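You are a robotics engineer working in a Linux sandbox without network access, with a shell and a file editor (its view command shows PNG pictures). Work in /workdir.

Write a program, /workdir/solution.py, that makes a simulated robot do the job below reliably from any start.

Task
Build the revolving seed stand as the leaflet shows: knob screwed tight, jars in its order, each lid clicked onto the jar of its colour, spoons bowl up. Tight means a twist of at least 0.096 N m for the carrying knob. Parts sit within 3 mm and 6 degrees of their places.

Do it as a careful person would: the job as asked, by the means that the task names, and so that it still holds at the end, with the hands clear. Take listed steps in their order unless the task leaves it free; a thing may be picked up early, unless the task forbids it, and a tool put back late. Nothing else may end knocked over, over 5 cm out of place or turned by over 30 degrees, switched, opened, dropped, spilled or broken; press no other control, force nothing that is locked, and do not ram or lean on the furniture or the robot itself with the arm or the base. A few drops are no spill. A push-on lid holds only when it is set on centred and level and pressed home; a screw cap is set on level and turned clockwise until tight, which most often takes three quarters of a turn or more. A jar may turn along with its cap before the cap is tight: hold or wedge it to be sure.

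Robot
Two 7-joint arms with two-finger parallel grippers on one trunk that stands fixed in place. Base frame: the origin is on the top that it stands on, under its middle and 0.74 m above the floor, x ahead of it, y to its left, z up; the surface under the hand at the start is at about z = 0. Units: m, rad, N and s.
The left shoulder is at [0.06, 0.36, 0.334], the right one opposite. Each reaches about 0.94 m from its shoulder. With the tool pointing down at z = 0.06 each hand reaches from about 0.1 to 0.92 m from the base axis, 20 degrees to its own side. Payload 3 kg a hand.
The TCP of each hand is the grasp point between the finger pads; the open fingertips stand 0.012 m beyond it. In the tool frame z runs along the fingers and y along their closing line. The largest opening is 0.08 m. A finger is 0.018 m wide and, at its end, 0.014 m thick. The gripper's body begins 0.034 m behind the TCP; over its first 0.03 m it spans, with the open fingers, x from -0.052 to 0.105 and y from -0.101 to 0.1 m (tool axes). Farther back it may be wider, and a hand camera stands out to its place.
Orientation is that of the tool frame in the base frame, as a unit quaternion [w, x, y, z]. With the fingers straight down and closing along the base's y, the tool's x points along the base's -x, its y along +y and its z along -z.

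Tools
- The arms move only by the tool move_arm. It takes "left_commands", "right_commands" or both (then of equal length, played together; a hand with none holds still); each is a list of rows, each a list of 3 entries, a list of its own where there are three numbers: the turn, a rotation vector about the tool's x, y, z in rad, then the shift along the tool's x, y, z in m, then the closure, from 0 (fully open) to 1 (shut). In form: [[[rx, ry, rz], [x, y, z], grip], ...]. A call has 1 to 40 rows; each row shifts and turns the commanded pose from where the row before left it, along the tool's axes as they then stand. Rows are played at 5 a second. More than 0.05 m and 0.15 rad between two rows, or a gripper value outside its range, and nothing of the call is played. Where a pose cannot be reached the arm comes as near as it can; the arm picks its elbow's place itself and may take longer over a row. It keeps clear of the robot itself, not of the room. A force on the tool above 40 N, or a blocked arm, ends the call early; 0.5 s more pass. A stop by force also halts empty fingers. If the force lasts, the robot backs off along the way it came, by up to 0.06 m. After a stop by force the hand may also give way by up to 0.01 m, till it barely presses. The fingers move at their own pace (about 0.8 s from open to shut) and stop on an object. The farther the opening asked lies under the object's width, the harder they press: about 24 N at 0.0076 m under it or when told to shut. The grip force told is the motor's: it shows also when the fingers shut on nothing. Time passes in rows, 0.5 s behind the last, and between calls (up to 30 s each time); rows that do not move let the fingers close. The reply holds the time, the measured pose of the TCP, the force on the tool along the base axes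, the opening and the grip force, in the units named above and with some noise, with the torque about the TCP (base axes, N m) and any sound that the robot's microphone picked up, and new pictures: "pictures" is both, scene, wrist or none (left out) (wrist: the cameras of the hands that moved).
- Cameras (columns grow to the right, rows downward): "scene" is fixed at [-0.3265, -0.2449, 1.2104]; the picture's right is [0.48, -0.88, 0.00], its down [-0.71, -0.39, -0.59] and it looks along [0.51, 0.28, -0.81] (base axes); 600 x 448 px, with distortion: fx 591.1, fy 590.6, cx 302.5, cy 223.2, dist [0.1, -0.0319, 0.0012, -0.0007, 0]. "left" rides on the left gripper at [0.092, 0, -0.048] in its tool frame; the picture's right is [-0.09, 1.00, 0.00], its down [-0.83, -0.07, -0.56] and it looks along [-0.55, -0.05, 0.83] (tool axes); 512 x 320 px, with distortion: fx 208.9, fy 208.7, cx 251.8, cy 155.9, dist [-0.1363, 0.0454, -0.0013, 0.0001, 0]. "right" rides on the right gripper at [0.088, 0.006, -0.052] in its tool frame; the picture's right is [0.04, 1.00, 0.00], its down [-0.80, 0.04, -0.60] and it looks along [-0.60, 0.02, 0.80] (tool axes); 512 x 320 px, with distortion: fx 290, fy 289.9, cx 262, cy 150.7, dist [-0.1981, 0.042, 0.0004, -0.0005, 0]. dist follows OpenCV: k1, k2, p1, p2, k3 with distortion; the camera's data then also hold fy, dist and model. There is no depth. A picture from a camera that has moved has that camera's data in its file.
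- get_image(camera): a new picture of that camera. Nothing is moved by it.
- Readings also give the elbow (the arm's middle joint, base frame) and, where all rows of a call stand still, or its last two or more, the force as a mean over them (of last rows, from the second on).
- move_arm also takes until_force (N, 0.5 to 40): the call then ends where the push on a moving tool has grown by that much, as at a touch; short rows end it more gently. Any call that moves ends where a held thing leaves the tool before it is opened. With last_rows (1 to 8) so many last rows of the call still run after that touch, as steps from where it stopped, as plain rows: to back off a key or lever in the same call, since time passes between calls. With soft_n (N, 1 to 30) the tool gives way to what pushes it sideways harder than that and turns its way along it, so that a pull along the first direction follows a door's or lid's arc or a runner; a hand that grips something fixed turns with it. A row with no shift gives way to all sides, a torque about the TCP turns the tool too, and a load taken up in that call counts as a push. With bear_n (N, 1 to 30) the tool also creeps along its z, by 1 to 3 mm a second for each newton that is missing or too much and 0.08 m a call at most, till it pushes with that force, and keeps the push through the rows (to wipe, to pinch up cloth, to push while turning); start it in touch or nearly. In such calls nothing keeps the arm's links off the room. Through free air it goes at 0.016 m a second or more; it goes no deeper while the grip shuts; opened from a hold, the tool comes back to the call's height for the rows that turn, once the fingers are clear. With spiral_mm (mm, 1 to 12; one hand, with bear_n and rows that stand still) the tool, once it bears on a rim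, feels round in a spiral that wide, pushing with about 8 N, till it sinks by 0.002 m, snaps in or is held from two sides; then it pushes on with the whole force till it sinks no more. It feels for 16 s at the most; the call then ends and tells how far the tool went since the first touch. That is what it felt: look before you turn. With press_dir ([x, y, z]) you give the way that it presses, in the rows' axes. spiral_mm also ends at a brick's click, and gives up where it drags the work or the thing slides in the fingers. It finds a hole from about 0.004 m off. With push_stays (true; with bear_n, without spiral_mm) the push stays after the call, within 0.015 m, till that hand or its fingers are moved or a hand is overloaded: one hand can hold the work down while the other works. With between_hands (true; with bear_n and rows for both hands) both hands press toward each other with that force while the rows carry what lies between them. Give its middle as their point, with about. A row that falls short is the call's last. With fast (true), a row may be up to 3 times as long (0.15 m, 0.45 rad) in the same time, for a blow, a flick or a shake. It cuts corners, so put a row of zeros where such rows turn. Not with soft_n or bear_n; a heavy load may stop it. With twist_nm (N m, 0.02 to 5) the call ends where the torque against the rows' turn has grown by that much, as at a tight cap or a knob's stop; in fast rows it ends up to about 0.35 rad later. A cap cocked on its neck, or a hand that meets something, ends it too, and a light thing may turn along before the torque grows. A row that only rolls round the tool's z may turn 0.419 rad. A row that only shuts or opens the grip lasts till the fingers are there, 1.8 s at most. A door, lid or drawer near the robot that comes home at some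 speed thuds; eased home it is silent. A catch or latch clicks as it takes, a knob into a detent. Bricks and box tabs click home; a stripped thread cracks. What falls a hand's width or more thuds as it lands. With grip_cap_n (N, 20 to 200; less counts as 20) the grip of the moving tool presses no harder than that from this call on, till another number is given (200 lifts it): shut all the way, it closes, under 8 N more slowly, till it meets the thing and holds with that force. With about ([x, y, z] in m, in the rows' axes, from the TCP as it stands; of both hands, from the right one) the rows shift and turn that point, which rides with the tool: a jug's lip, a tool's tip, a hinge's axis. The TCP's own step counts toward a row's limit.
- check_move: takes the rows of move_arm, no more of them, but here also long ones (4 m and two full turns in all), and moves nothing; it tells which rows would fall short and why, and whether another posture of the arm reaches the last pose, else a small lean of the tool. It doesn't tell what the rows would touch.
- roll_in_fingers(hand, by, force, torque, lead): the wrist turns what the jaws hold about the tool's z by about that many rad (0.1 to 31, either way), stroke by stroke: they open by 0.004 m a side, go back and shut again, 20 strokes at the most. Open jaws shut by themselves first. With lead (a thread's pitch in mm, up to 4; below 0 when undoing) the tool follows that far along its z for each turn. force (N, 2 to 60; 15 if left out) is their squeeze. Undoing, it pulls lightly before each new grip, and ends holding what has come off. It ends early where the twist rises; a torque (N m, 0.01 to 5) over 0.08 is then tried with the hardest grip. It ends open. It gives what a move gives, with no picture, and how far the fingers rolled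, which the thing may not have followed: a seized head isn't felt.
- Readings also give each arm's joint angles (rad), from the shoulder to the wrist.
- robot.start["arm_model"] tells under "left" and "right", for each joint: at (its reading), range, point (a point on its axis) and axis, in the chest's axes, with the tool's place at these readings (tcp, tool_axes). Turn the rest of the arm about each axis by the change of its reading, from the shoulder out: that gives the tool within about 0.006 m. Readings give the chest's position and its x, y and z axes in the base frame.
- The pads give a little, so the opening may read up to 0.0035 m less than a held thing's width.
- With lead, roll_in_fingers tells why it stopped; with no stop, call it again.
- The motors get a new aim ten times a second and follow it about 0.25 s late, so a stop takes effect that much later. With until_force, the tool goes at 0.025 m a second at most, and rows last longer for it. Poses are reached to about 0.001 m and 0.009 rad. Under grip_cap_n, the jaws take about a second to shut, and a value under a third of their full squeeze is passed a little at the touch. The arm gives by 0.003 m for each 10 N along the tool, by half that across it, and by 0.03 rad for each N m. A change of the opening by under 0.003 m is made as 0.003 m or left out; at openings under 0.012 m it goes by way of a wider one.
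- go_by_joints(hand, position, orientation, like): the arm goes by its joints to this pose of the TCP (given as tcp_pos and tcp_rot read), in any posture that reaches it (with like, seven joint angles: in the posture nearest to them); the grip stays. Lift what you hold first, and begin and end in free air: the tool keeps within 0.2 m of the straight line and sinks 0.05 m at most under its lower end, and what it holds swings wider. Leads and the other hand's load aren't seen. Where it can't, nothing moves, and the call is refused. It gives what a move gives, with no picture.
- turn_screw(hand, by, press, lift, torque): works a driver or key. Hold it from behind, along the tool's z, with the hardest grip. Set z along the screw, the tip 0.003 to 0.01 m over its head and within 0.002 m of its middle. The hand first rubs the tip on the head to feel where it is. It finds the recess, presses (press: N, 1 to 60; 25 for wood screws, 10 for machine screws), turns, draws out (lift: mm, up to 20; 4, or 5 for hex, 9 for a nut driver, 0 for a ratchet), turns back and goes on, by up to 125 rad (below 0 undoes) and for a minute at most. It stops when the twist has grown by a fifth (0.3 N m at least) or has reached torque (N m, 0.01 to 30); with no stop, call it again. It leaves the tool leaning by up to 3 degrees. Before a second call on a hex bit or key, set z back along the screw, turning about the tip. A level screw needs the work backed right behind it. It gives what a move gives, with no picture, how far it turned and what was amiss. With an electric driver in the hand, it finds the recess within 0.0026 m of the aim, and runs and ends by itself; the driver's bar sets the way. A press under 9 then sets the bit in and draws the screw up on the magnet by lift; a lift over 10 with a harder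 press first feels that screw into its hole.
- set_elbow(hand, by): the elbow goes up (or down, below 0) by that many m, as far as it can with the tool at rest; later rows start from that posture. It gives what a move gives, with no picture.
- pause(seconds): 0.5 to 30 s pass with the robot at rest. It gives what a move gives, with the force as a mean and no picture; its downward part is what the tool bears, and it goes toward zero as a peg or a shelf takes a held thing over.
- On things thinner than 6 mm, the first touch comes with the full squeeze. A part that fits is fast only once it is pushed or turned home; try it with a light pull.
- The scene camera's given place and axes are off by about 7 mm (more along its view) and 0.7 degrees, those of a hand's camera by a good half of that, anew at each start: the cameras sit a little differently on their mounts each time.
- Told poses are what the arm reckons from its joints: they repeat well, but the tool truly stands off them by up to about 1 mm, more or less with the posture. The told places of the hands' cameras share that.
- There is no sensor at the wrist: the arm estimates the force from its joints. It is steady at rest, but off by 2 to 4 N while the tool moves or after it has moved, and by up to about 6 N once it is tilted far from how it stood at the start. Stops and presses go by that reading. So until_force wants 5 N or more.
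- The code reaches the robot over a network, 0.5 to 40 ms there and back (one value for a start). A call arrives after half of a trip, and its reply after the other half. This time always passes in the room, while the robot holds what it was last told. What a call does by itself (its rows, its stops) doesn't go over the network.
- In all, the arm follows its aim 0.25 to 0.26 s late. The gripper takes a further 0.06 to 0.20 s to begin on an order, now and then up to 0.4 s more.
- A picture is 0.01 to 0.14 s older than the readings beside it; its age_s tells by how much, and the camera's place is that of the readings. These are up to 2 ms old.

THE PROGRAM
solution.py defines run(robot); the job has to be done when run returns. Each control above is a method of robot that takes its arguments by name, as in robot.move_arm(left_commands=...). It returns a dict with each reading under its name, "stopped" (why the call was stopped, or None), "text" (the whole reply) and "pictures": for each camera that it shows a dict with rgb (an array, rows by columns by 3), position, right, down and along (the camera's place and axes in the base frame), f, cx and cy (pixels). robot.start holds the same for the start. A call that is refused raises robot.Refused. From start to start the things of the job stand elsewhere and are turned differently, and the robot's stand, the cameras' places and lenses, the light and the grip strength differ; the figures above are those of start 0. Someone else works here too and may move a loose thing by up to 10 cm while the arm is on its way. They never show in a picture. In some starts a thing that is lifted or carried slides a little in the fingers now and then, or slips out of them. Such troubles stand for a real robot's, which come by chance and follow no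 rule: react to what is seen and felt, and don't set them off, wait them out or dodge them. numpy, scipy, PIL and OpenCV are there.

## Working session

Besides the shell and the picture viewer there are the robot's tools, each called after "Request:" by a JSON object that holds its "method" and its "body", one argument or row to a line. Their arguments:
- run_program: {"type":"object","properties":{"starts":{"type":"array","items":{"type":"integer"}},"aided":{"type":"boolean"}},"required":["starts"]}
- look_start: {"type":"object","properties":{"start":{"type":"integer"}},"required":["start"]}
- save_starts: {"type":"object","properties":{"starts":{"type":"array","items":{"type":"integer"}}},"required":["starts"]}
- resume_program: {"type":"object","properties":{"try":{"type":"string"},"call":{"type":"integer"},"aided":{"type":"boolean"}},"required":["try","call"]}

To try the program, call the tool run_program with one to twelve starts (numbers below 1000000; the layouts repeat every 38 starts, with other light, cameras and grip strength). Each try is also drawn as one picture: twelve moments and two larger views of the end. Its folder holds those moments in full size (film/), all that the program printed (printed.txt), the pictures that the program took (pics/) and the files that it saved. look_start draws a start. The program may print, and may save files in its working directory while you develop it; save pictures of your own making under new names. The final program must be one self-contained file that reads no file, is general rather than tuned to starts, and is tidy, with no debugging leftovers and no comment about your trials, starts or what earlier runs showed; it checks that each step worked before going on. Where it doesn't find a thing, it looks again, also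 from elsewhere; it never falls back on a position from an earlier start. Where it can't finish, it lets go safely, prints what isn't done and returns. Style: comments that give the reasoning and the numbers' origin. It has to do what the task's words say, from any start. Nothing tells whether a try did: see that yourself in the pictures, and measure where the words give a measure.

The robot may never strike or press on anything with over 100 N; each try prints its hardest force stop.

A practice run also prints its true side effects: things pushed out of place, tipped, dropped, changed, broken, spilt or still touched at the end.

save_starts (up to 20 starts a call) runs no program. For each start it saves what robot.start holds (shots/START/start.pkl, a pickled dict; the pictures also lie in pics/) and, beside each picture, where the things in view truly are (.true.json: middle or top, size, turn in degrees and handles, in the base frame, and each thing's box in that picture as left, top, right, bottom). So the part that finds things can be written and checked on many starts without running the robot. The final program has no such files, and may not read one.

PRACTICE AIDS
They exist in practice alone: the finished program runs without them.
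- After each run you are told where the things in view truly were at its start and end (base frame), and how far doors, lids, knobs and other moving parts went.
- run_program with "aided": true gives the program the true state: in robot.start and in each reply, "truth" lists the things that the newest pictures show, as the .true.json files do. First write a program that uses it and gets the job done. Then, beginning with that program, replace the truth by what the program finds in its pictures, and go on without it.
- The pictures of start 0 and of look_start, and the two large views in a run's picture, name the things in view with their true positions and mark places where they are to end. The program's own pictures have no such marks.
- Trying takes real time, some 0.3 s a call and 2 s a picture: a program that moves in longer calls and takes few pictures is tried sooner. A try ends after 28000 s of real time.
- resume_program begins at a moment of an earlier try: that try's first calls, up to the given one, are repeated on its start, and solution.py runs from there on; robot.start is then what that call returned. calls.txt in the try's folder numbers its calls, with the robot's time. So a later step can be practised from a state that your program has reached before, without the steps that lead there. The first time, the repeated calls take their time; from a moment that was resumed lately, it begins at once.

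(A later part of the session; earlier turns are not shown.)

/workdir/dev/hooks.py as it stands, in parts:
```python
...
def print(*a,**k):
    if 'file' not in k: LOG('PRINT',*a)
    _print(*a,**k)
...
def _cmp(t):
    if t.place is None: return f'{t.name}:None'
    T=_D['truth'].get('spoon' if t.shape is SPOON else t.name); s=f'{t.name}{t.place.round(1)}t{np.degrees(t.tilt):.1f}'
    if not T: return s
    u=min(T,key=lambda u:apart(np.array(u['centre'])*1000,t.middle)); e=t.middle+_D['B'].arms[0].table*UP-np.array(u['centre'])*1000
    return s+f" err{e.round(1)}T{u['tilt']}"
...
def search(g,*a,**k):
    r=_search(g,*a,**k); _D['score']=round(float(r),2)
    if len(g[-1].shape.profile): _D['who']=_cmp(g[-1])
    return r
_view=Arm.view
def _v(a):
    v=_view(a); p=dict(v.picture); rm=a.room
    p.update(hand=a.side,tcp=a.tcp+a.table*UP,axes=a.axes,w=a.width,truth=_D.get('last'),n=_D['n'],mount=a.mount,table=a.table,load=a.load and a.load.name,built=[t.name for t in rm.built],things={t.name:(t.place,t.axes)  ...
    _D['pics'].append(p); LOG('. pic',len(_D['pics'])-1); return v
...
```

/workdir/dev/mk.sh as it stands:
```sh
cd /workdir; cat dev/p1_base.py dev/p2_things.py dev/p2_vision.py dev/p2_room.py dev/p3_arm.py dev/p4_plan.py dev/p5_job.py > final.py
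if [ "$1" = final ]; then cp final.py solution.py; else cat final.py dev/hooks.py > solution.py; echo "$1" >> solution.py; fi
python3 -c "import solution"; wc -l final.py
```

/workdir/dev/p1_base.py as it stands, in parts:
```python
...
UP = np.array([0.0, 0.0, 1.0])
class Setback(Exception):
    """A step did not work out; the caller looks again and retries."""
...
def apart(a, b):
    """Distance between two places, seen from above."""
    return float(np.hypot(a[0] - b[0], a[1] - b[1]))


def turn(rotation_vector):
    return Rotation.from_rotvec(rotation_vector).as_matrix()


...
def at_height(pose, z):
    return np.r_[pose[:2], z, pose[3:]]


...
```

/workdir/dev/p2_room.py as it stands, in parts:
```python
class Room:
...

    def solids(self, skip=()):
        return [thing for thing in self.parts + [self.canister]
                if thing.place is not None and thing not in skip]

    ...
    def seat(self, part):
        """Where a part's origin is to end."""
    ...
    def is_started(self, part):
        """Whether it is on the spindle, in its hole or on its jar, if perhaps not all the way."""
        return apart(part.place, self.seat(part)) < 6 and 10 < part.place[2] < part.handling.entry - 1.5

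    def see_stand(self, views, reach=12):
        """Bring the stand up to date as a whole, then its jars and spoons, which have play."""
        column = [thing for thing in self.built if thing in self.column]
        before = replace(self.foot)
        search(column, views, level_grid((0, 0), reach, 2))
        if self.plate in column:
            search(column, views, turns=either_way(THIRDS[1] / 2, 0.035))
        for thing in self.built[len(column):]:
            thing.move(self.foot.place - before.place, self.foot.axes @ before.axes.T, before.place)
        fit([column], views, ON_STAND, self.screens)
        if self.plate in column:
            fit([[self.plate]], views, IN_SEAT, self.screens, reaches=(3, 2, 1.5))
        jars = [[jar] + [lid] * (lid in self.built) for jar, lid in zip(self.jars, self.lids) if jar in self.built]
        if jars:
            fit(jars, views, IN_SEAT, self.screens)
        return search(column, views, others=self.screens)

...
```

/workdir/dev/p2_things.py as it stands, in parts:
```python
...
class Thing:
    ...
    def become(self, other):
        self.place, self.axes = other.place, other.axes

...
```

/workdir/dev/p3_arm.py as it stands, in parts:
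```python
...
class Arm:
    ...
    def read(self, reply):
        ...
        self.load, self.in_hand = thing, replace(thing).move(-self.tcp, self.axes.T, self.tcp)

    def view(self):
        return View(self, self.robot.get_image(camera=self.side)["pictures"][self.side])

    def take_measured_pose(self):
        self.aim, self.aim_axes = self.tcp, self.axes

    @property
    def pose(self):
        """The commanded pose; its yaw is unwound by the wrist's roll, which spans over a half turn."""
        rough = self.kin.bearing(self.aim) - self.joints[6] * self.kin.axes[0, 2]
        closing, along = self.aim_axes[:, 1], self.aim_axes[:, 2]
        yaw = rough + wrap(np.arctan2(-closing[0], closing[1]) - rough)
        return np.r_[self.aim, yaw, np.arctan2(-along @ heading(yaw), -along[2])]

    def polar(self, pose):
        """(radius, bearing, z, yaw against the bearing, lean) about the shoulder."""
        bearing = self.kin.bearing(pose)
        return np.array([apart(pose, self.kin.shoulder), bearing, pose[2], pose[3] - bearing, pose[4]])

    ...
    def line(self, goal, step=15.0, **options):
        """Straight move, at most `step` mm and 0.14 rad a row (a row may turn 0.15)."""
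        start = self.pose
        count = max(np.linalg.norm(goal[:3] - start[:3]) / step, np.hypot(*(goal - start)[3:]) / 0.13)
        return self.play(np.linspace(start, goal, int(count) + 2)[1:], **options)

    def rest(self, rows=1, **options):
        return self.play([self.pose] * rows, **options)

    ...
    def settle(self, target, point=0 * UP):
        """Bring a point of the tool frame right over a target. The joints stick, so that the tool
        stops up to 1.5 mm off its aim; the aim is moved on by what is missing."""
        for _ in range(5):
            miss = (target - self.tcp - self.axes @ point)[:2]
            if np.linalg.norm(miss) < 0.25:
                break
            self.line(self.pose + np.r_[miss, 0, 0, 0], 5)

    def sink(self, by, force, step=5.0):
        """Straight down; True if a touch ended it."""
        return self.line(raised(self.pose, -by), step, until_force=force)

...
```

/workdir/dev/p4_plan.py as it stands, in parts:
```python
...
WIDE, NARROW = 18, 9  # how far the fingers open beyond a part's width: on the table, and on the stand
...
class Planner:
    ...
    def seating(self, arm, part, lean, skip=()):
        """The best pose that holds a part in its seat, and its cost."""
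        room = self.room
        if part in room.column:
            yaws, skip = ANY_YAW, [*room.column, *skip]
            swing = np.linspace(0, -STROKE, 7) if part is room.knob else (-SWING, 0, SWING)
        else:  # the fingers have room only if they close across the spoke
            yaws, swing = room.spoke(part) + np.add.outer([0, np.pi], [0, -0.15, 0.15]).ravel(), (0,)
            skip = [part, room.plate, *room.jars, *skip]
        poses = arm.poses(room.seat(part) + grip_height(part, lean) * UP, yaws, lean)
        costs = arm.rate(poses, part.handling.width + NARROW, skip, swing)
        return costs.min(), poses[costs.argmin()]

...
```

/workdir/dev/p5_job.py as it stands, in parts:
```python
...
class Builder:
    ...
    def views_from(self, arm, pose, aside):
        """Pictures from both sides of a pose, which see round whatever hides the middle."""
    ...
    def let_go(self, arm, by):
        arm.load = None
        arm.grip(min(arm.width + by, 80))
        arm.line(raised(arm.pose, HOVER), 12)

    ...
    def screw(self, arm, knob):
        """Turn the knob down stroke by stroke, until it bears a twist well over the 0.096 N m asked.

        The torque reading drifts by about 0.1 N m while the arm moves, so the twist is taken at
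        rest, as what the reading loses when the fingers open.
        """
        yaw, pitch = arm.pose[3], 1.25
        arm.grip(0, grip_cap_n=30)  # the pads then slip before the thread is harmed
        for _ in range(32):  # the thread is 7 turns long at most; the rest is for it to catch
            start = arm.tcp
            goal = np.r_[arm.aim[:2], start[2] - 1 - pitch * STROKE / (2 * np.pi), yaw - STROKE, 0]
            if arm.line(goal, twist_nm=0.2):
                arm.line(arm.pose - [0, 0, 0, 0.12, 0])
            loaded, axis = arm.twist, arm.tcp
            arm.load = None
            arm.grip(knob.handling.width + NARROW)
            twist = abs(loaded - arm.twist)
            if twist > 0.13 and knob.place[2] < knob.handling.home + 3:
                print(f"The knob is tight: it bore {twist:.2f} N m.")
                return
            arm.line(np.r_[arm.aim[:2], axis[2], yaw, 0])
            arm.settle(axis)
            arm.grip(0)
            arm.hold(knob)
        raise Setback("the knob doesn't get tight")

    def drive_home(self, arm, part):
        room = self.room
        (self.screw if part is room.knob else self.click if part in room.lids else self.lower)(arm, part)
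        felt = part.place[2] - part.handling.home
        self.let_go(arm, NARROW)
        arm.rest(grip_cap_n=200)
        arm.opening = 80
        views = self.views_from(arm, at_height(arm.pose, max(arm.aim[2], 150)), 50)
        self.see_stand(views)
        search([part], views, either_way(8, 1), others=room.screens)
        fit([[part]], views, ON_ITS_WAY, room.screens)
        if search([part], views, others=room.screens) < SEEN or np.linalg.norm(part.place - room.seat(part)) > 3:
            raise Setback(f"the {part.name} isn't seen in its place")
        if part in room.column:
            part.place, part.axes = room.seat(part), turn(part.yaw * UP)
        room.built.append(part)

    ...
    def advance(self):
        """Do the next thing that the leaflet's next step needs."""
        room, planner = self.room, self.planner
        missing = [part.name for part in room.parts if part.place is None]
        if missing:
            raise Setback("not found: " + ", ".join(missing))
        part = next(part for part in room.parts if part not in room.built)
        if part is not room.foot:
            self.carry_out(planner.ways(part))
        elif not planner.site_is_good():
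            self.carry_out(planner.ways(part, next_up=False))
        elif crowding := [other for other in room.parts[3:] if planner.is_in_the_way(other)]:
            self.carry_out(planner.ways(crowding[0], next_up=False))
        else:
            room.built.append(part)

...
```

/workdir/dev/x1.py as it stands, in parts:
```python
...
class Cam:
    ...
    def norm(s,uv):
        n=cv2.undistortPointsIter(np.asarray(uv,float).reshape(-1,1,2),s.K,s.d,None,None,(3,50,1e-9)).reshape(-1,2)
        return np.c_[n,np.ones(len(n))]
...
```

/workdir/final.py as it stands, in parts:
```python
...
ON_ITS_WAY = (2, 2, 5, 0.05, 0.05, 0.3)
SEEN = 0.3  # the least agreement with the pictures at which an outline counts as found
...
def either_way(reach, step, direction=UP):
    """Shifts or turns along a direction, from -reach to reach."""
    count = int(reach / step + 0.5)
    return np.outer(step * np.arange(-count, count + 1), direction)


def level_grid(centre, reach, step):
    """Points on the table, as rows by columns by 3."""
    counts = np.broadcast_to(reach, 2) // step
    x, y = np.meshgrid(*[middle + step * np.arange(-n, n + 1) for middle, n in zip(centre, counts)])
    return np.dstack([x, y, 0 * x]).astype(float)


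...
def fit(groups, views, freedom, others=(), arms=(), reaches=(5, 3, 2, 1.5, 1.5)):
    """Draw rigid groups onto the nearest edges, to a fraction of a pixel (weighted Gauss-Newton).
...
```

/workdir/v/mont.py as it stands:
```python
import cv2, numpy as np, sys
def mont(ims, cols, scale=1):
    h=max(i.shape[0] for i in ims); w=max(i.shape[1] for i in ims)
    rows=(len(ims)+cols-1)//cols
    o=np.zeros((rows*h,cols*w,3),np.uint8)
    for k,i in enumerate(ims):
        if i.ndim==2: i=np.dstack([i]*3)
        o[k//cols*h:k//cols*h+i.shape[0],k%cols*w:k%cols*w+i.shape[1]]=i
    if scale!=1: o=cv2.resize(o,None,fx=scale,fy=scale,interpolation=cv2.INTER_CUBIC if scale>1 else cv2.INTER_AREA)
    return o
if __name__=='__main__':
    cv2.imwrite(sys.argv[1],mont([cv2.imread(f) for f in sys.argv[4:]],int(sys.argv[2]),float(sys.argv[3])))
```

```bash
cd /workdir && grep -v '^ *[0-9]* *[0-9.]* *\. ' runs/023_start15/log.txt | cut -c1-260; echo; grep -v '^ *[0-9]* *[0-9.]* *\. ' runs/023_start7/log.txt | cut -c1-260
```

```text
  24   18.8 < find_leaflet (array([ 505.94, -124.46,   -0.02]), -15, np.True_, 'wall', array([192., 125.,   0.]), -14, 0.42)
  46   39.0 < find_all 
  48   39.0  < choose === knob right [473.29 165.96  15.8   -0.33   0.  ] -> [183.    63.    15.8    1.31   0.  ] seat=False
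  48   39.0  > calibrate [ 0.15  0.36 -2.76  0.76 -2.26  1.14]
  68   83.8  < calibrate ('right', np.float64(-4.9), array([ 0.14, -0.42, -2.87, -0.86, -3.34,  0.11]))
  76   89.7   < see_part 0.51 knob[464.6 138.7  11.9]t86.0 err[-0.3 -0.  -0.1]T86
  85  100.1   > see_load [ -0.9  -28.26   3.69] [ 0.01  1.   -0.07]
  86  100.1   < see_load 0.6 [ -1.97 -28.29   3.63] [ 0.    1.   -0.07] knob[465.6 137.8  46.9]t86.0 err[ 0.9  0.  -0.1]T86
  98  114.4  < see_part 0.52 knob[210.4  50.7  12.2]t85.9 err[ 0.5 -0.4  0.2]T85
 100  114.4  < choose === bearing right [250.03  23.83  16.45  -0.26   0.72] -> [424.59  44.5   32.76   2.09   0.72] seat=True
 103  118.5   < see_part 0.62 bearing[251.6  24.   -0. ]t0.0 err[ 0.6  0.  -0. ]T0
 112  128.8   > see_load [-11.47  -0.    11.77] [ 0.66  0.   -0.75]
 113  128.8   < see_load 0.56 [-11.61   0.2   12.13] [ 0.68 -0.   -0.73] bearing[252.1  24.5  34.5]t2.0 err[ 0.9 -0.5 -0.5]T0
 121  136.8   < see_stand 0.48 foot[423.9  44.8   0.1]t0.0 err[-0.1 -0.2  0.6]T0
 124  138.3   > see_load [-11.61   0.2   12.13] [ 0.68 -0.   -0.73]
 125  138.3   < see_load 0.67 [-10.54   0.28  12.21] [ 0.65 -0.   -0.76] bearing[425.2  42.9 103.4]t2.5 err[0.1 0.1 0.4]T2
 128  142.1  < start miss [-0.4  0.4 69.3]
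 152  177.3   < lower felt -0.3
 163  184.5   < see_stand 0.71 foot[423.9  44.8   0.1]t0.0 err[-0.1 -0.2  0.6]T0
 163  184.5  < drive_home OK 0.7 bearing[424.2  45.3  15.4]t2.8 err[-0.6  0.2 -0.6]T0
 167  191.2  < choose === dish left [361.61 293.57  19.95   0.26   0.72] -> [423.95  44.85  46.36   0.52   0.72] seat=True
 167  191.2  > calibrate [-0.34  2.41 -8.06  3.77  0.84 -4.71]
 187  231.5  < calibrate ('left', np.float64(-5.1), array([-0.63,  2.6 , -8.15, -0.03, -1.05, -2.34]))
 195  237.4  < see_stand 0.80 foot[426.4  44.6  -0. ]t0.1 err[ 2.4 -0.3  0.4]T0
 198  240.2   < see_part 0.58 dish[364. 294.   0.]t0.0 err[ 2.  -0.  -0.1]T0
 207  250.0   > see_load [-15.2    0.    13.41] [ 0.66 -0.   -0.75]
 208  250.0   < see_load 0.71 [-15.47   0.11  13.3 ] [ 0.68 -0.   -0.73] dish[364.7 294.8  35. ]t1.7 err[ 2.4  0.8 -0.1]T0
 213  254.7   > see_load [-15.47   0.11  13.3 ] [ 0.68 -0.   -0.73]
 214  254.7   < see_load 0.65 [-15.6    0.03  13.67] [ 0.68 -0.   -0.73] dish[425.3  44.7 103.1]t0.4 err[ 2.2  0.7 -0. ]T1
 221  261.4  < start miss [-0.5 -0.1 59.3]
 224  268.1   < lower felt -0.6
 235  275.2   < see_stand 0.23 foot[426.2  44.6   0. ]t0.1 err[ 2.2 -0.3  0.4]T0
 235  275.2   ! drive_home the stand isn't where it was score 0.23 bearing[426.3  44.7  16.2]t0.1 err[ 1.3 -0.3  0.1]T0
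 235  275.2 PRINT Setback: the stand isn't where it was.
 269  299.0 < see_stand 0.27 foot[424.9  44.5   0.2]t0.1 err[ 0.9 -0.5  0.6]T0
 269  299.0 < find_all dish:None
 269  299.0  ! advance not found: dish score 0.14 sleeve[ 149.  -326.2   -0. ]t0.0 err[-146.  -350.2    0.4]T0
 269  299.0 PRINT Setback: not found: dish.
 305  330.8 < see_stand 0.26 foot[423.8  43.1   0.5]t0.1 err[-0.2 -1.9  0.9]T0
 305  330.8 < find_all dish:None
 305  330.8  ! advance not found: dish score 0.13 sleeve[  91.  -279.4   -0. ]t0.0 err[-204.  -303.4    0.4]T0
 305  330.8 PRINT Setback: not found: dish.
 341  364.2 < see_stand 0.27 foot[424.3  43.2   0.7]t0.1 err[ 0.2 -1.8  1.1]T0
 341  364.2 < find_all dish:None
 343  371.9 PRINT Not done: dish, sleeve, plate, knob, green jar, pink jar, yellow jar, green lid, pink lid, yellow lid, spoon 1, spoon 2, spoon 3
 343  371.9 < cpu 41

  24   18.5 < find_leaflet (array([578.82, -79.02,   0.01]), -15, np.True_, 'wall', array([192., 125.,   0.]), -14, 0.6)
  46   38.2 < find_all 
  48   38.2  < choose === bearing right [139.55  30.57  16.48   0.79   0.72] -> [321.84  33.95  32.76  -0.52   0.72] seat=True
  48   38.2  > calibrate [ 1.61 -0.04  8.21  2.59  1.72 -1.46]
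  68   78.4  < calibrate ('right', np.float64(-1.7), array([ 1.84, -0.63,  6.19,  1.63,  1.03, -0.37]))
  71   81.7   < see_part 0.69 bearing[140.4  30.7   0. ]t0.0 err[ 0.4  0.7 -3. ]T0
  77   89.9   > see_load [-10.21   0.    13.24] [ 0.66 -0.   -0.75]
  78   89.9   < see_load 0.54 [-10.16   0.1   13.8 ] [ 0.65 -0.   -0.76] bearing[140.8  30.1  34.9]t0.7 err[-0.2  0.2 -3.1]T0
  86   97.3   < see_stand 0.65 foot[322.   32.8   0. ]t0.0 err[-0.  -1.2 -2.5]T0
  89   98.8   > see_load [-10.16   0.1   13.8 ] [ 0.65 -0.   -0.76]
  90   98.8   < see_load 0.71 [-11.29   0.09  13.33] [ 0.69 -0.   -0.72] bearing[323.2  31.5 102.1]t3.3 err[ 0.9 -0.3 -3.9]T1
  97  105.4  < start miss [ 0.4 -0.6 68.3]
 124  145.4   < lower felt -1.9
 135  153.1   < see_stand 0.73 foot[321.1  32.6  -0. ]t0.1 err[ 0.2 -1.3 -2.5]T0
 135  153.1  < drive_home OK 0.78 bearing[321.5  32.6  15.8]t0.4 err[-0.5 -1.4 -3.2]T0
 139  158.6  < choose === dish left [507.09 263.39  19.94   0.52   0.72] -> [321.19  32.7   46.36  -0.26   0.72] seat=True
 139  158.6  > calibrate [ 3.02 -1.64  0.19  8.38  2.55 -3.01]
 159  201.3  < calibrate ('left', np.float64(-1.8), array([ 2.33, -0.96, -2.9 ,  8.11,  0.44,  0.31]))
 167  206.3  < see_stand 0.83 foot[321.   33.2  -0. ]t0.1 err[ 0.  -0.8  0.7]T0
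 170  209.2   < see_part 0.57 dish[508.3 264.2  -0. ]t0.0 err[0.3 0.2 0.2]T0
 179  219.0   > see_load [-13.69   0.    15.44] [ 0.66 -0.   -0.76]
 180  219.0   < see_load 0.67 [-13.93   0.12  15.58] [ 0.67 -0.   -0.75] dish[508.3 264.6  35.3]t0.8 err[ 0.1  0.5 -0.5]T0
 185  223.9   > see_load [-13.93   0.12  15.58] [ 0.67 -0.   -0.75]
 186  223.9   < see_load 0.68 [-14.2    0.02  15.25] [ 0.67 -0.   -0.74] dish[324.   32.9 103.2]t0.2 err[ 1.  -0.1  0.4]T1
 193  230.5  < start miss [ 0.1  0.3 58. ]
 204  247.4   < lower felt 0.4
 215  253.9   < see_stand 0.18 foot[320.5  32.6   0. ]t0.1 err[-0.4 -1.4  0.7]T0
 215  253.9   ! drive_home the stand isn't where it was score 0.18 bearing[320.6  32.6  16.3]t0.0 err[-0.4 -1.4  0.5]T0
 215  253.9 PRINT Setback: the stand isn't where it was.
 249  275.5 < see_stand 0.26 foot[318.9  33.    0.1]t0.1 err[-2.1 -1.   0.8]T0
 249  275.5 < find_all dish:None
 249  275.5  ! advance not found: dish score 0.21 sleeve[  86.9 -271.5   -0. ]t0.0 err[ -87.1 -399.5    0.7]T0
 249  275.5 PRINT Setback: not found: dish.
 285  305.4 < see_stand 0.24 foot[319.   32.8   0.1]t0.1 err[-1.9 -1.2  0.8]T0
 285  305.4 < find_all dish:None
 285  305.4  ! advance not found: dish score 0.21 sleeve[ 148.6 -442.1    0. ]t0.0 err[ -25.4 -570.1    0.7]T0
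 285  305.4 PRINT Setback: not found: dish.
 321  336.1 < see_stand 0.23 foot[319.2  32.8   0.2]t0.1 err[-1.7 -1.1  0.9]T0
 321  336.1 < find_all dish:None
 323  343.7 PRINT Not done: dish, sleeve, plate, knob, green jar, pink jar, yellow jar, green lid, pink lid, yellow lid, spoon 1, spoon 2, spoon 3
 323  343.7 < cpu 38
```

```bash
cd /workdir && awk '$1>=120 && $1<=235' runs/023_start15/log.txt | cut -c1-230
```

```text
 121  136.8   . r 2  [424.5  43.1 114.2] F [ 1. -2.  0.] M 0.08 w 35.5 35.1 
 121  136.8   < see_stand 0.48 foot[423.9  44.8   0.1]t0.0 err[-0.1 -0.2  0.6]T0
 123  137.6   . r 1  [424.7  44.5 114.9] F [ 0. -2. -0.] M 0.09 w 35.5 34.7 
 124  138.3   . r 1 {'until_force': 7} [425.1  43.6 114.6] F [-1. -1. -0.] M 0.03 w 35.5 35.1 
 124  138.3   > see_load [-11.61   0.2   12.13] [ 0.68 -0.   -0.73]
 125  138.3    . pic 25
 125  138.3   < see_load 0.67 [-10.54   0.28  12.21] [ 0.65 -0.   -0.76] bearing[425.2  42.9 103.4]t2.5 err[0.1 0.1 0.4]T2
 126  139.3   . r 2 {'until_force': 7} [424.8  43.7 105.3] F [-1. -2.  1.] M 0.19 w 35.5 35.4 
 127  140.0   . r 1  [424.4  44.9 105.1] F [-1. -2.  0.] M 0.19 w 35.5 34.9 
 128  142.1   . r 8 {'until_force': 7} [423.8  45.3  96.8] F [ 1. -1.  1.] M 0.01 w 35.5 35.3 
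 128  142.1  < start miss [-0.4  0.4 69.3]
 129  143.8    . r 22 {'until_force': 10} [424.5  45.2  87.8] F [ 0. -3.  2.] M 0.12 w 35.5 34.6 stopped in row 6 (right hand): touch
 130  145.0    . r 26 {'until_force': 7} [424.5  45.2  87.8] F [ 0. -3.  2.] M 0.13 w 35.5 35.5 stopped in row 4 (right hand): touch
 131  146.1    . r 3  [424.   45.2  87.3] F [ 0. -4.  6.] M 0.05 w 35.5 35.7 
 132  147.6    . r 5  [424.6  45.2  85.8] F [-1. -4. 12.] M 0.08 w 35.5 34.2 
 133  149.2    . r 5  [424.1  45.3  83.8] F [-2. -6. 14.] M 0.02 w 35.5 34.9 
 134  150.7    . r 5  [424.7  45.   81.6] F [-3. -6. 17.] M 0.14 w 35.5 35.2 
 135  152.2    . r 5  [423.9  45.4  78.2] F [-1. -5. 16.] M 0.09 w 35.5 34.6 
 136  153.7    . r 5  [424.9  45.2  75.8] F [-3. -6. 19.] M -0.01 w 35.5 35.4 
 137  155.2    . r 5  [424.3  45.3  71.8] F [-2. -4. 15.] M 0.18 w 35.5 34.9 
 138  156.7    . r 5  [424.7  45.2  69.3] F [-4. -6. 19.] M 0.14 w 35.5 35.2 
 139  158.2    . r 5  [424.2  45.3  65.6] F [-2. -5. 17.] M 0.31 w 35.5 34.7 
 140  159.8    . r 5  [424.6  45.3  63.2] F [-3. -8. 20.] M 0.17 w 35.5 34.6 
 141  161.3    . r 5  [424.3  45.2  59.4] F [-1. -4. 17.] M -0.08 w 35.5 35.2 
 142  162.8    . r 5  [424.7  45.3  56.6] F [-2. -7. 20.] M 0.12 w 35.5 35.4 
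 143  164.3    . r 5  [424.2  45.4  52.7] F [-2. -5. 17.] M 0.11 w 35.5 34.9 
 144  165.8    . r 5  [424.6  45.2  50. ] F [-3. -6. 20.] M 0.05 w 35.5 35.3 
 145  167.4    . r 5  [424.4  45.3  46.2] F [-2. -4. 17.] M 0.03 w 35.5 35.1 
 146  168.9    . r 5  [424.6  45.3  43.5] F [-5. -6. 18.] M 0.16 w 35.5 34.9 
 147  170.4    . r 5  [424.3  45.2  39.9] F [-2. -3. 16.] M 0.17 w 35.5 35.2 
 148  171.9    . r 5  [424.8  45.   37.3] F [-6. -4. 18.] M 0.14 w 35.5 35.1 
 149  173.4    . r 5  [424.3  45.2  33.4] F [-2. -1. 17.] M 0.02 w 35.5 34.9 
 150  174.9    . r 5  [424.7  45.2  30.9] F [-6. -5. 20.] M 0.27 w 35.5 34.6 
 151  176.6    . r 5  [424.5  45.4  27.2] F [-3. -2. 17.] M -0.16 w 35.5 35.2 
 152  177.3    . r 1  [424.5  45.4  27.2] F [-2. -1. 11.] M 0.09 w 35.5 35.2 
 152  177.3   < lower felt -0.3
 153  178.6   . r 1  [424.5  45.3  27.1] F [-0. -2.  1.] M 0.08 w 44.8 0.0 
 154  180.3   . r 6  [425.2  43.1  83. ] F [ 1. -3.  0.] M -0.12 w 44.8 0.1 
 155  181.1   . r 1 {'grip_cap_n': 200} [425.2  43.2  82.9] F [ 0. -3.  0.] M -0.11 w 44.8 0.2 
 157  182.4   . r 4  [390.3   7.  141.3] F [ 0. -3.  1.] M 0.03 w 79.5 0.0 
 158  182.4   . pic 26
 160  183.6   . r 3  [459.5  79.2 141.4] F [-1. -3.  0.] M -0.03 w 79.5 0.0 
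 161  183.6   . pic 27
 163  184.5   . r 2  [425.4  42.8 141. ] F [ 2. -2.  1.] M -0.1 w 79.5 0.2 
 163  184.5   < see_stand 0.71 foot[423.9  44.8   0.1]t0.0 err[-0.1 -0.2  0.6]T0
 163  184.5  < drive_home OK 0.7 bearing[424.2  45.3  15.4]t2.8 err[-0.6  0.2 -0.6]T0
 165  191.2   . r 30  [ 291.8 -520.5  371.2] F [ 0. -0. -1.] M 0.0 w 79.5 0.0 
 167  191.2  < choose === dish left [361.61 293.57  19.95   0.26   0.72] -> [423.95  44.85  46.36   0.52   0.72] seat=True
 167  191.2  > calibrate [-0.34  2.41 -8.06  3.77  0.84 -4.71]
 169  198.4   . l 32  [274.6 -38.1  67.8] F [-2.  1.  2.] M 0.02 w 19.6 0.0 
 170  200.9   . l 10 {'until_force': 7} [274.7 -38.3  21.4] F [-1.  0.  0.] M 0.19 w 19.6 0.1 
 171  204.6   . l 26 {'until_force': 7} [274.5 -38.3   6.9] F [-3. -2.  0.] M 0.06 w 19.6 0.1 stopped in row 16 (left hand): touch
 172  205.9   . l 4  [274.4 -37.9  66.7] F [-0. -1. -2.] M 0.01 w 19.6 0.1 
 174  209.4   . l 15  [422.9  45.  164.8] F [-1. -3. -1.] M -0.03 w 79.9 0.0 
 175  209.4   . pic 28
 177  213.0   . l 15  [422.2  45.2 225.1] F [-0. -0. -0.] M -0.1 w 79.9 0.0 
 178  213.0   . pic 29
 180  216.8   . l 16  [422.6  45.  165.7] F [-1. -1.  0.] M 0.09 w 79.9 0.0 
 181  216.8   . pic 30
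 183  225.1   . l 39  [422.5  44.9 195. ] F [-2.  2.  0.] M 0.0 w 79.9 0.1 
 184  225.1   . pic 31
 186  231.5   . l 29  [422.6  45.  144.5] F [-1. -1. -1.] M 0.12 w 79.9 0.0 
 187  231.5   . pic 32
 187  231.5  < calibrate ('left', np.float64(-5.1), array([-0.63,  2.6 , -8.15, -0.03, -1.05, -2.34]))
 189  235.2  . l 12  [398.3  88.8 145.8] F [-0. -4. -1.] M -0.14 w 79.9 0.1 
 190  235.2  . pic 33
 192  236.4  . l 3  [447.7   1.5 145.6] F [ 0. -1.  2.] M -0.07 w 79.9 0.0 
 193  236.4  . pic 34
 195  237.4  . l 2  [422.2  45.5 145.5] F [-2. -2.  2.] M -0.11 w 79.9 0.0 
 195  237.4  < see_stand 0.80 foot[426.4  44.6  -0. ]t0.1 err[ 2.4 -0.3  0.4]T0
 197  240.2   . l 11  [360.7 293.7  74.5] F [-1. -2.  1.] M 0.0 w 42.2 0.0 
 198  240.2   . pic 35
 198  240.2   < see_part 0.58 dish[364. 294.   0.]t0.0 err[ 2.  -0.  -0.1]T0
 199  240.9   . l 1  [361.6 294.9  64.4] F [-0. -0.  0.] M 0.01 w 42.2 0.1 
 200  243.6   . l 11 {'until_force': 7} [361.4 294.8  15.1] F [-1. -1.  2.] M 0.12 w 42.2 0.0 
 201  244.3   . l 1  [362.5 295.   15. ] F [-2. -1.  1.] M 0.15 w 42.2 0.0 
 202  245.1   . l 1  [361.6 293.5  15.2] F [-2. -0.  2.] M 0.16 w 42.2 0.2 
 203  245.8   . l 1  [362.3 295.   14.9] F [-1. -2.  2.] M 0.03 w 42.2 0.1 
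 204  246.5   . l 1  [362.2 294.9  14.8] F [-1. -2.  3.] M 0.04 w 42.2 0.0 
 205  247.2   . l 1  [361.  294.7  15. ] F [-2. -1.  2.] M 0.07 w 42.2 0.1 
 206  248.3   . l 1  [361.1 294.7  15. ] F [-2. -1.  2.] M 0.07 w 22.9 34.7 
 207  250.0   . l 6  [361.9 294.1  50.1] F [-0. -1. -1.] M -0.13 w 22.9 35.5 
 207  250.0   > see_load [-15.2    0.    13.41] [ 0.66 -0.   -0.75]
 208  250.0    . pic 36
 208  250.0   < see_load 0.71 [-15.47   0.11  13.3 ] [ 0.68 -0.   -0.73] dish[364.7 294.8  35. ]t1.7 err[ 2.4  0.8 -0.1]T0
 210  253.2   . l 13  [422.9  44.5 117.9] F [-2. -2.  0.] M 0.04 w 22.9 35.0 
 212  254.0   . l 1  [425.3  45.6 117.9] F [-2. -2. -0.] M 0.01 w 22.9 35.0 
 213  254.7   . l 1 {'until_force': 7} [423.3  43.6 118.6] F [ 1. -2. -0.] M -0.12 w 22.9 34.7 
 213  254.7   > see_load [-15.47   0.11  13.3 ] [ 0.68 -0.   -0.73]
 214  254.7    . pic 37
 214  254.7   < see_load 0.65 [-15.6    0.03  13.67] [ 0.68 -0.   -0.73] dish[425.3  44.7 103.1]t0.4 err[ 2.2  0.7 -0. ]T1
 215  255.7   . l 2 {'until_force': 7} [423.1  43.4 110.1] F [ 1. -5. -1.] M -0.17 w 22.9 34.9 
 216  256.4   . l 1  [425.2  44.  110.1] F [ 0. -3. -0.] M -0.18 w 22.9 34.9 
 217  257.1   . l 1  [423.6  43.4 109.6] F [ 0. -4. -1.] M -0.2 w 22.9 35.3 
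 218  257.8   . l 1  [425.2  43.6 109.5] F [-1. -4. -1.] M -0.17 w 22.9 34.7 
 219  258.5   . l 1  [425.1  43.6 109.5] F [-1. -4. -1.] M -0.17 w 22.9 35.4 
 220  259.2   . l 1  [424.1  43.4 109.1] F [-1. -2. -0.] M 0.01 w 22.9 35.7 
 221  261.4   . l 8 {'until_force': 7} [424.1  43.5 101.2] F [ 0. -0.  0.] M 0.09 w 22.9 35.0 
 221  261.4  < start miss [-0.5 -0.1 59.3]
 222  265.7    . l 19 {'until_force': 10} [423.9  43.8  46.7] F [-3. -1.  1.] M 0.08 w 21.8 35.1 
 223  267.4    . l 6 {'until_force': 7} [423.9  43.7  40.9] F [-1. -1.  4.] M 0.02 w 21.8 34.8 
 224  268.1    . l 1  [423.9  43.8  41.3] F [ 0. -2. -1.] M -0.02 w 21.8 35.1 
 224  268.1   < lower felt -0.6
 225  269.5   . l 1  [423.9  43.7  41.4] F [ 0. -2.  1.] M -0.02 w 31.1 0.0 
 226  271.2   . l 6  [424.2  44.2 101. ] F [ 0. -3. -2.] M -0.2 w 31.1 0.0 
 227  271.9   . l 1 {'grip_cap_n': 200} [424.3  44.1 100.8] F [ 1. -3. -2.] M -0.2 w 31.1 0.1 
 229  273.1   . l 3  [399.2  87.7 145. ] F [-0. -2. -1.] M -0.06 w 79.9 0.0 
 230  273.1   . pic 38
 232  274.3   . l 3  [449.6   0.4 145.7] F [-0. -1. -0.] M 0.0 w 79.9 0.1 
 233  274.3   . pic 39
 235  275.2   . l 2  [424.2  44.3 145.6] F [-1. -1.  3.] M -0.01 w 79.9 0.0 
 235  275.2   < see_stand 0.23 foot[426.2  44.6   0. ]t0.1 err[ 2.2 -0.3  0.4]T0
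 235  275.2   ! drive_home the stand isn't where it was score 0.23 bearing[426.3  44.7  16.2]t0.1 err[ 1.3 -0.3  0.1]T0
 235  275.2 PRINT Setback: the stand isn't where it was.
```

```bash
cd /workdir && awk '$1>=88 && $1<=128 || $1>=186 && $1<=208' runs/023_start7/log.txt | cut -c1-230; cat v/off.py v/sv.py
```

```text
  88   98.1   . r 1  [321.8  32.1 118.2] F [ 1. -0. -1.] M -0.01 w 35.7 27.1 
  89   98.8   . r 1 {'until_force': 7} [323.2  31.4 117.9] F [-1.  0. -1.] M 0.01 w 35.7 27.3 
  89   98.8   > see_load [-10.16   0.1   13.8 ] [ 0.65 -0.   -0.76]
  90   98.8    . pic 21
  90   98.8   < see_load 0.71 [-11.29   0.09  13.33] [ 0.69 -0.   -0.72] bearing[323.2  31.5 102.1]t3.3 err[ 0.9 -0.3 -3.9]T1
  91   99.7   . r 2 {'until_force': 7} [322.9  31.4 109.7] F [-1. -1. -1.] M -0.04 w 35.7 27.1 
  92  100.4   . r 1  [322.8  31.5 109.7] F [-1. -1. -1.] M -0.04 w 35.7 26.8 
  93  101.1   . r 1  [323.   33.1 109.5] F [-0. -1. -2.] M 0.0 w 35.7 26.6 
  94  101.8   . r 1  [323.7  32.  109.4] F [-0. -1. -2.] M -0.02 w 35.7 26.9 
  95  102.6   . r 1  [322.3  32.5 109.5] F [ 0. -1. -1.] M -0.14 w 35.7 27.0 
  96  103.3   . r 1  [322.9  31.4 109.5] F [ 0. -0. -1.] M -0.09 w 35.7 26.6 
  97  105.4   . r 8 {'until_force': 7} [323.4  31.6 100.3] F [2. 0. 0.] M 0.0 w 35.7 26.7 
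  97  105.4  < start miss [ 0.4 -0.6 68.3]
  98  107.1    . r 22 {'until_force': 10} [323.7  31.8  90.2] F [ 1. -0. -0.] M -0.03 w 35.7 27.1 stopped in row 6 (right hand): touch
  99  108.3    . r 25 {'until_force': 7} [323.7  31.8  90.2] F [ 1. -0.  1.] M -0.04 w 35.7 26.7 stopped in row 4 (right hand): touch
 100  109.4    . r 3  [324.   32.5  89.7] F [ 0. -0.  9.] M -0.07 w 35.7 27.4 
 101  110.9    . r 5  [323.6  31.8  87.9] F [-1. -1.  8.] M -0.04 w 35.7 27.1 
 102  112.4    . r 5  [324.   32.7  86.1] F [ 0.  0. 12.] M -0.04 w 35.7 26.6 
 103  114.0    . r 5  [323.5  31.9  83. ] F [-4. -3. 13.] M -0.19 w 35.7 27.1 
 104  115.5    . r 5  [323.9  32.8  80.6] F [-2. -0. 14.] M -0.14 w 35.7 27.0 
 105  117.1    . r 5  [323.6  31.8  76.9] F [-2. -3. 11.] M 0.09 w 35.7 27.1 
 106  118.7    . r 5  [323.9  32.7  74.9] F [-1.  1. 14.] M 0.13 w 35.7 26.5 
 107  120.2    . r 5  [323.6  31.8  71.4] F [-3. -3. 12.] M 0.12 w 35.7 27.2 
 108  121.7    . r 5  [324.   32.7  69. ] F [-1.  0.  9.] M -0.04 w 35.7 26.7 
 109  123.2    . r 5  [323.5  31.9  65.5] F [-1. -2. 13.] M 0.1 w 35.7 26.4 
 110  124.7    . r 5  [323.9  32.5  63.5] F [-2.  1. 12.] M 0.05 w 35.7 26.8 
 111  126.2    . r 5  [323.6  32.   60. ] F [-2. -3. 11.] M -0.1 w 35.7 26.9 
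 112  127.7    . r 5  [324.2  32.6  57.6] F [-4. -0. 13.] M 0.11 w 35.7 26.6 
 113  129.2    . r 5  [323.5  31.6  54.4] F [-2. -4. 13.] M -0.01 w 35.7 26.9 
 114  130.7    . r 5  [324.1  32.6  52.4] F [-4.  2. 16.] M -0.08 w 35.7 26.5 
 115  132.3    . r 5  [323.6  31.7  49.1] F [-1. -2. 12.] M 0.09 w 35.7 27.1 
 116  133.8    . r 5  [324.3  32.9  47.2] F [-3.  2. 14.] M 0.02 w 35.7 27.3 
 117  135.4    . r 5  [323.5  31.9  44.3] F [-3. -1. 12.] M 0.0 w 35.7 26.8 
 118  136.9    . r 5  [324.2  32.9  42.1] F [-3.  2. 15.] M 0.03 w 35.7 26.3 
 119  138.4    . r 5  [323.4  31.4  39.2] F [-1. -1. 13.] M -0.07 w 35.7 27.1 
 120  139.9    . r 5  [324.2  32.7  37.4] F [-2.  1. 14.] M -0.03 w 35.7 26.8 
 121  141.5    . r 5  [323.8  31.6  34.5] F [-0. -2. 11.] M 0.11 w 35.7 26.7 
 122  143.2    . r 5  [324.3  32.7  32.7] F [-1.  2. 10.] M 0.14 w 35.7 26.9 
 123  144.7    . r 5  [323.9  31.6  30.1] F [-1. -2. 15.] M 0.14 w 35.7 27.0 
 124  145.4    . r 1  [323.   31.7  30.1] F [ 1. -2. -9.] M -0.1 w 35.7 27.4 
 124  145.4   < lower felt -1.9
 125  147.3   . r 1  [323.   32.   29.9] F [ 1. -2.  1.] M -0.1 w 44.6 0.1 
 126  149.0   . r 6  [323.7  31.   93.5] F [-1. -2. -1.] M -0.04 w 44.6 0.1 
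 127  149.7   . r 1 {'grip_cap_n': 200} [323.4  31.1  93.3] F [-1. -2. -0.] M -0.07 w 44.6 0.0 
 186  223.9    . pic 33
 186  223.9   < see_load 0.68 [-14.2    0.02  15.25] [ 0.67 -0.   -0.74] dish[324.   32.9 103.2]t0.2 err[ 1.  -0.1  0.4]T1
 187  224.8   . l 2 {'until_force': 7} [322.4  33.8 112.4] F [-1. -1.  3.] M 0.07 w 23.0 26.4 
 188  225.5   . l 1  [320.9  33.1 112.7] F [ 0. -2.  2.] M 0.06 w 23.0 27.6 
 189  226.2   . l 1  [321.   33.1 112.7] F [ 0. -2.  2.] M 0.05 w 23.0 27.0 
 190  226.9   . l 1  [321.   33.1 112.7] F [ 0. -2.  2.] M 0.06 w 23.0 27.4 
 191  227.7   . l 1  [320.3  33.9 112.3] F [-0. -1.  4.] M 0.15 w 23.0 26.6 
 192  228.4   . l 1  [320.8  33.  113.3] F [ 1. -1.  3.] M 0.17 w 23.0 27.6 
 193  230.5   . l 8 {'until_force': 7} [320.8  33.7 103.4] F [ 1. -0.  2.] M 0.17 w 22.8 26.8 
 193  230.5  < start miss [ 0.1  0.3 58. ]
 194  233.8    . l 18 {'until_force': 10} [321.6  33.   67.6] F [ 3. -1.  1.] M 0.04 w 22.0 27.1 stopped in row 14 (left hand): touch
 195  235.0    . l 20 {'until_force': 7} [321.6  33.   67.1] F [ 2. -1.  2.] M 0.09 w 22.0 26.8 stopped in row 4 (left hand): touch
 196  236.1    . l 3  [321.5  33.7  64.3] F [ 4. -1.  6.] M -0.02 w 22.0 27.1 
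 197  237.6    . l 5  [321.2  32.9  61.3] F [ 2. -1.  3.] M 0.12 w 22.0 27.0 
 198  239.1    . l 5  [321.2  33.3  58.4] F [ 2. -2.  3.] M -0.08 w 22.0 26.8 
 199  240.6    . l 5  [321.4  33.3  55.7] F [ 1. -1.  2.] M 0.19 w 22.0 27.2 
 200  242.1    . l 5  [321.6  33.3  52.8] F [1. 0. 2.] M -0.17 w 22.0 27.0 
 201  243.6    . l 5  [321.7  33.1  49.4] F [-2. -1.  2.] M 0.0 w 22.0 27.1 
 202  245.2    . l 5  [321.4  33.1  46.6] F [-1.  1.  1.] M -0.02 w 22.0 27.3 
 203  246.7    . l 5  [321.7  32.9  45.3] F [-2.  0.  8.] M 0.09 w 22.0 27.2 
 204  247.4    . l 1  [321.7  33.1  45.8] F [ 1. -1.  3.] M 0.07 w 22.0 27.2 
 204  247.4   < lower felt 0.4
 205  248.3   . l 1  [321.8  32.9  46. ] F [ 1. -1.  5.] M 0.08 w 31.0 0.0 
 206  250.0   . l 6  [321.2  33.3 106.6] F [-0. -3.  4.] M -0.18 w 31.0 0.0 
 207  250.7   . l 1 {'grip_cap_n': 200} [321.1  33.  106.4] F [-1. -1.  5.] M -0.08 w 31.0 0.0 
import pickle,time,sys,os
sys.path.insert(0,'/workdir/v')
for f in ('p1_base','p2_things','p2_vision','p2_room','p3_arm'): exec(compile(open(f'/workdir/dev/{f}.py').read(),f'/workdir/dev/{f}.py','exec'))
from mont import mont
np.set_printoptions(precision=2,suppress=True,linewidth=200)
class FA:
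    def __init__(s,side,table=-5.): s.side=side; s.mount=np.zeros(6); s.table=table
def views_of(L,arms):
    out=[]
    for p in L:
        a=arms[p['hand']]
        if isinstance(p['tcp'],tuple): a.tcp,a.axes,a.width=p['tcp'][0]*1000-a.table*UP,p['tcp'][1],p.get('w',.08)*1000
        else: a.tcp,a.axes,a.width=p['tcp']-a.table*UP,p['axes'],p['w']
        out.append(View(a,p))
    return out
NAMES={'iron stand foot':'foot','thrust bearing':'bearing','turning dish':'dish','spacer sleeve':'sleeve','jar plate':'plate','carrying knob':'knob','seed spoon':'spoon','steel canister lid':'canister'}
def tname(n): return NAMES.get(n,n.replace('seed ','').replace('jar lid','lid'))
def draw(view,things,k=2,others=()):
    im=cv2.resize(view.picture['rgb'][...,::-1],None,fx=k,fy=k,interpolation=cv2.INTER_CUBIC); im[cv2.resize(view.clear,None,fx=k,fy=k)<.5,0]=160
    for t in things:
        if t.place is None: continue
        P,n=view.outline([t],[o for o in others if o is not t])
        for q in (view.project(P).clip(-99,999)+.5)*k-.5: cv2.circle(im,(int(q[0]*8),int(q[1]*8)),5,(0,0,255),-1,cv2.LINE_AA,3)
    return im[::-1,::-1]
SH=[np.array([60,360,334.]),np.array([60,-360,334.])]
import pickle,cv2,sys
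sys.path.insert(0,'v')
from mont import mont
L=pickle.load(open(sys.argv[1]+'/log.pkl','rb'))
ims=[p['rgb'][::-1,::-1,::-1] if p['hand']!='scene' else cv2.resize(p['rgb'][...,::-1],(428,320),interpolation=cv2.INTER_AREA) for p in L]
cv2.imwrite(sys.argv[2],mont(ims,4,0.95))
```

```bash
cd /workdir && cat > dev/ed.py <<'E'
def sub(f,a,b):
    f='/workdir/dev/'+f+'.py'; s=open(f).read(); assert s.count(a)==1,(s.count(a),a); open(f,'w').write(s.replace(a,b))
def span(f,a,b,new):
    """replace from a up to (not including) b"""
    f='/workdir/dev/'+f+'.py'; s=open(f).read(); assert s.count(a)==1,(s.count(a),a); i=s.index(a); j=s.index(b,i+1) if b else len(s); open(f,'w').write(s[:i]+new+s[j:])
E
cat > v/lg.sh <<'E'
# lg.sh run start [from to]
f=/workdir/runs/$1_start$2/log.txt
if [ -z "$3" ]; then grep -v '^ *[0-9]* *[0-9.]* *[.>] ' $f | cut -c1-220; else awk -v a=$3 -v b=$4 '$1>=a && $1<=b' $f | cut -c1-220; fi
E
python3 - <<'E'
import sys; sys.path.insert(0,'/workdir/dev')
from ed import *
sub('p2_room','''        return apart(part.place, self.seat(part)) < 6 and 10 < part.place[2] < part.handling.entry - 1.5
''','''        return (part is self.next_part and part.place is not None and apart(part.place, self.seat(part)) < 6
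                and 10 < part.place[2] < part.handling.entry - 1.5)

    def see_on_seat(self, part, views):
        """Seek a part anywhere between its seat's mouth and home; True if it is there."""
        handling = part.handling
        trial = replace(part, place=self.seat(part), axes=turn(part.yaw * UP))
        heights = np.outer(np.arange(-2, handling.entry - handling.home + 2, 1.5), UP)
        others = [thing for thing in self.screens if thing is not part]
        search([trial], views, level_grid((0, 0), 4.5, 1.5)[:, :, None] + heights,
               either_way(part.shape.period / 2, 0.07), others)
        fit([[trial]], views, ON_ITS_WAY, others)
        if search([trial], views, others=others) < SEEN:
            return False
        part.become(trial)
        return True
''')
sub('p2_room','''    def solids(self''','''    @property
    def next_part(self):
        return next((part for part in self.parts if part not in self.built), None)

    def solids(self''')
sub('p2_room','''        column = [thing for thing in self.built if thing in self.column]
''','''        column = [thing for thing in self.column if thing in self.built or self.is_started(thing)]
''')
span('p5_job','''        felt = part.place''','''        if part in room.column:''','''        self.let_go(arm, NARROW)
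        arm.opening = 80
        views = self.views_from(arm, at_height(arm.pose, max(arm.aim[2], 150)), 50)
        if not room.see_on_seat(part, views):
            raise Setback(f"the {part.name} isn't seen on the stand")
        self.see_stand(views)
        if np.linalg.norm(part.place - room.seat(part)) > 3:
            raise Setback(f"the {part.name} isn't home")
''')
sub('p5_job','''        part = next(part for part in room.parts if part not in room.built)
''','''        part = room.next_part
''')
sub('p5_job','''                print(f"The knob is tight''','''                arm.rest(grip_cap_n=200)
                print(f"The knob is tight''')
span('p3_arm','''        for _ in range(5):
            miss''','''    def sink''','''        for _ in range(4):
            miss = (target - self.tcp - self.axes @ point)[:2]
            if np.linalg.norm(miss) < 0.5:
                break
            self.line(self.pose + np.r_[0.7 * miss, 0, 0, 0], 5)

''')
sub('hooks',"_D['B'].arms[0].table*UP","_D['arm'].table*UP")
sub('hooks',"v=_view(a); p=","_D['arm']=a; v=_view(a); p=")
E
sh dev/mk.sh "MOST_SETBACKS=2"
```

```text
1421 final.py
```

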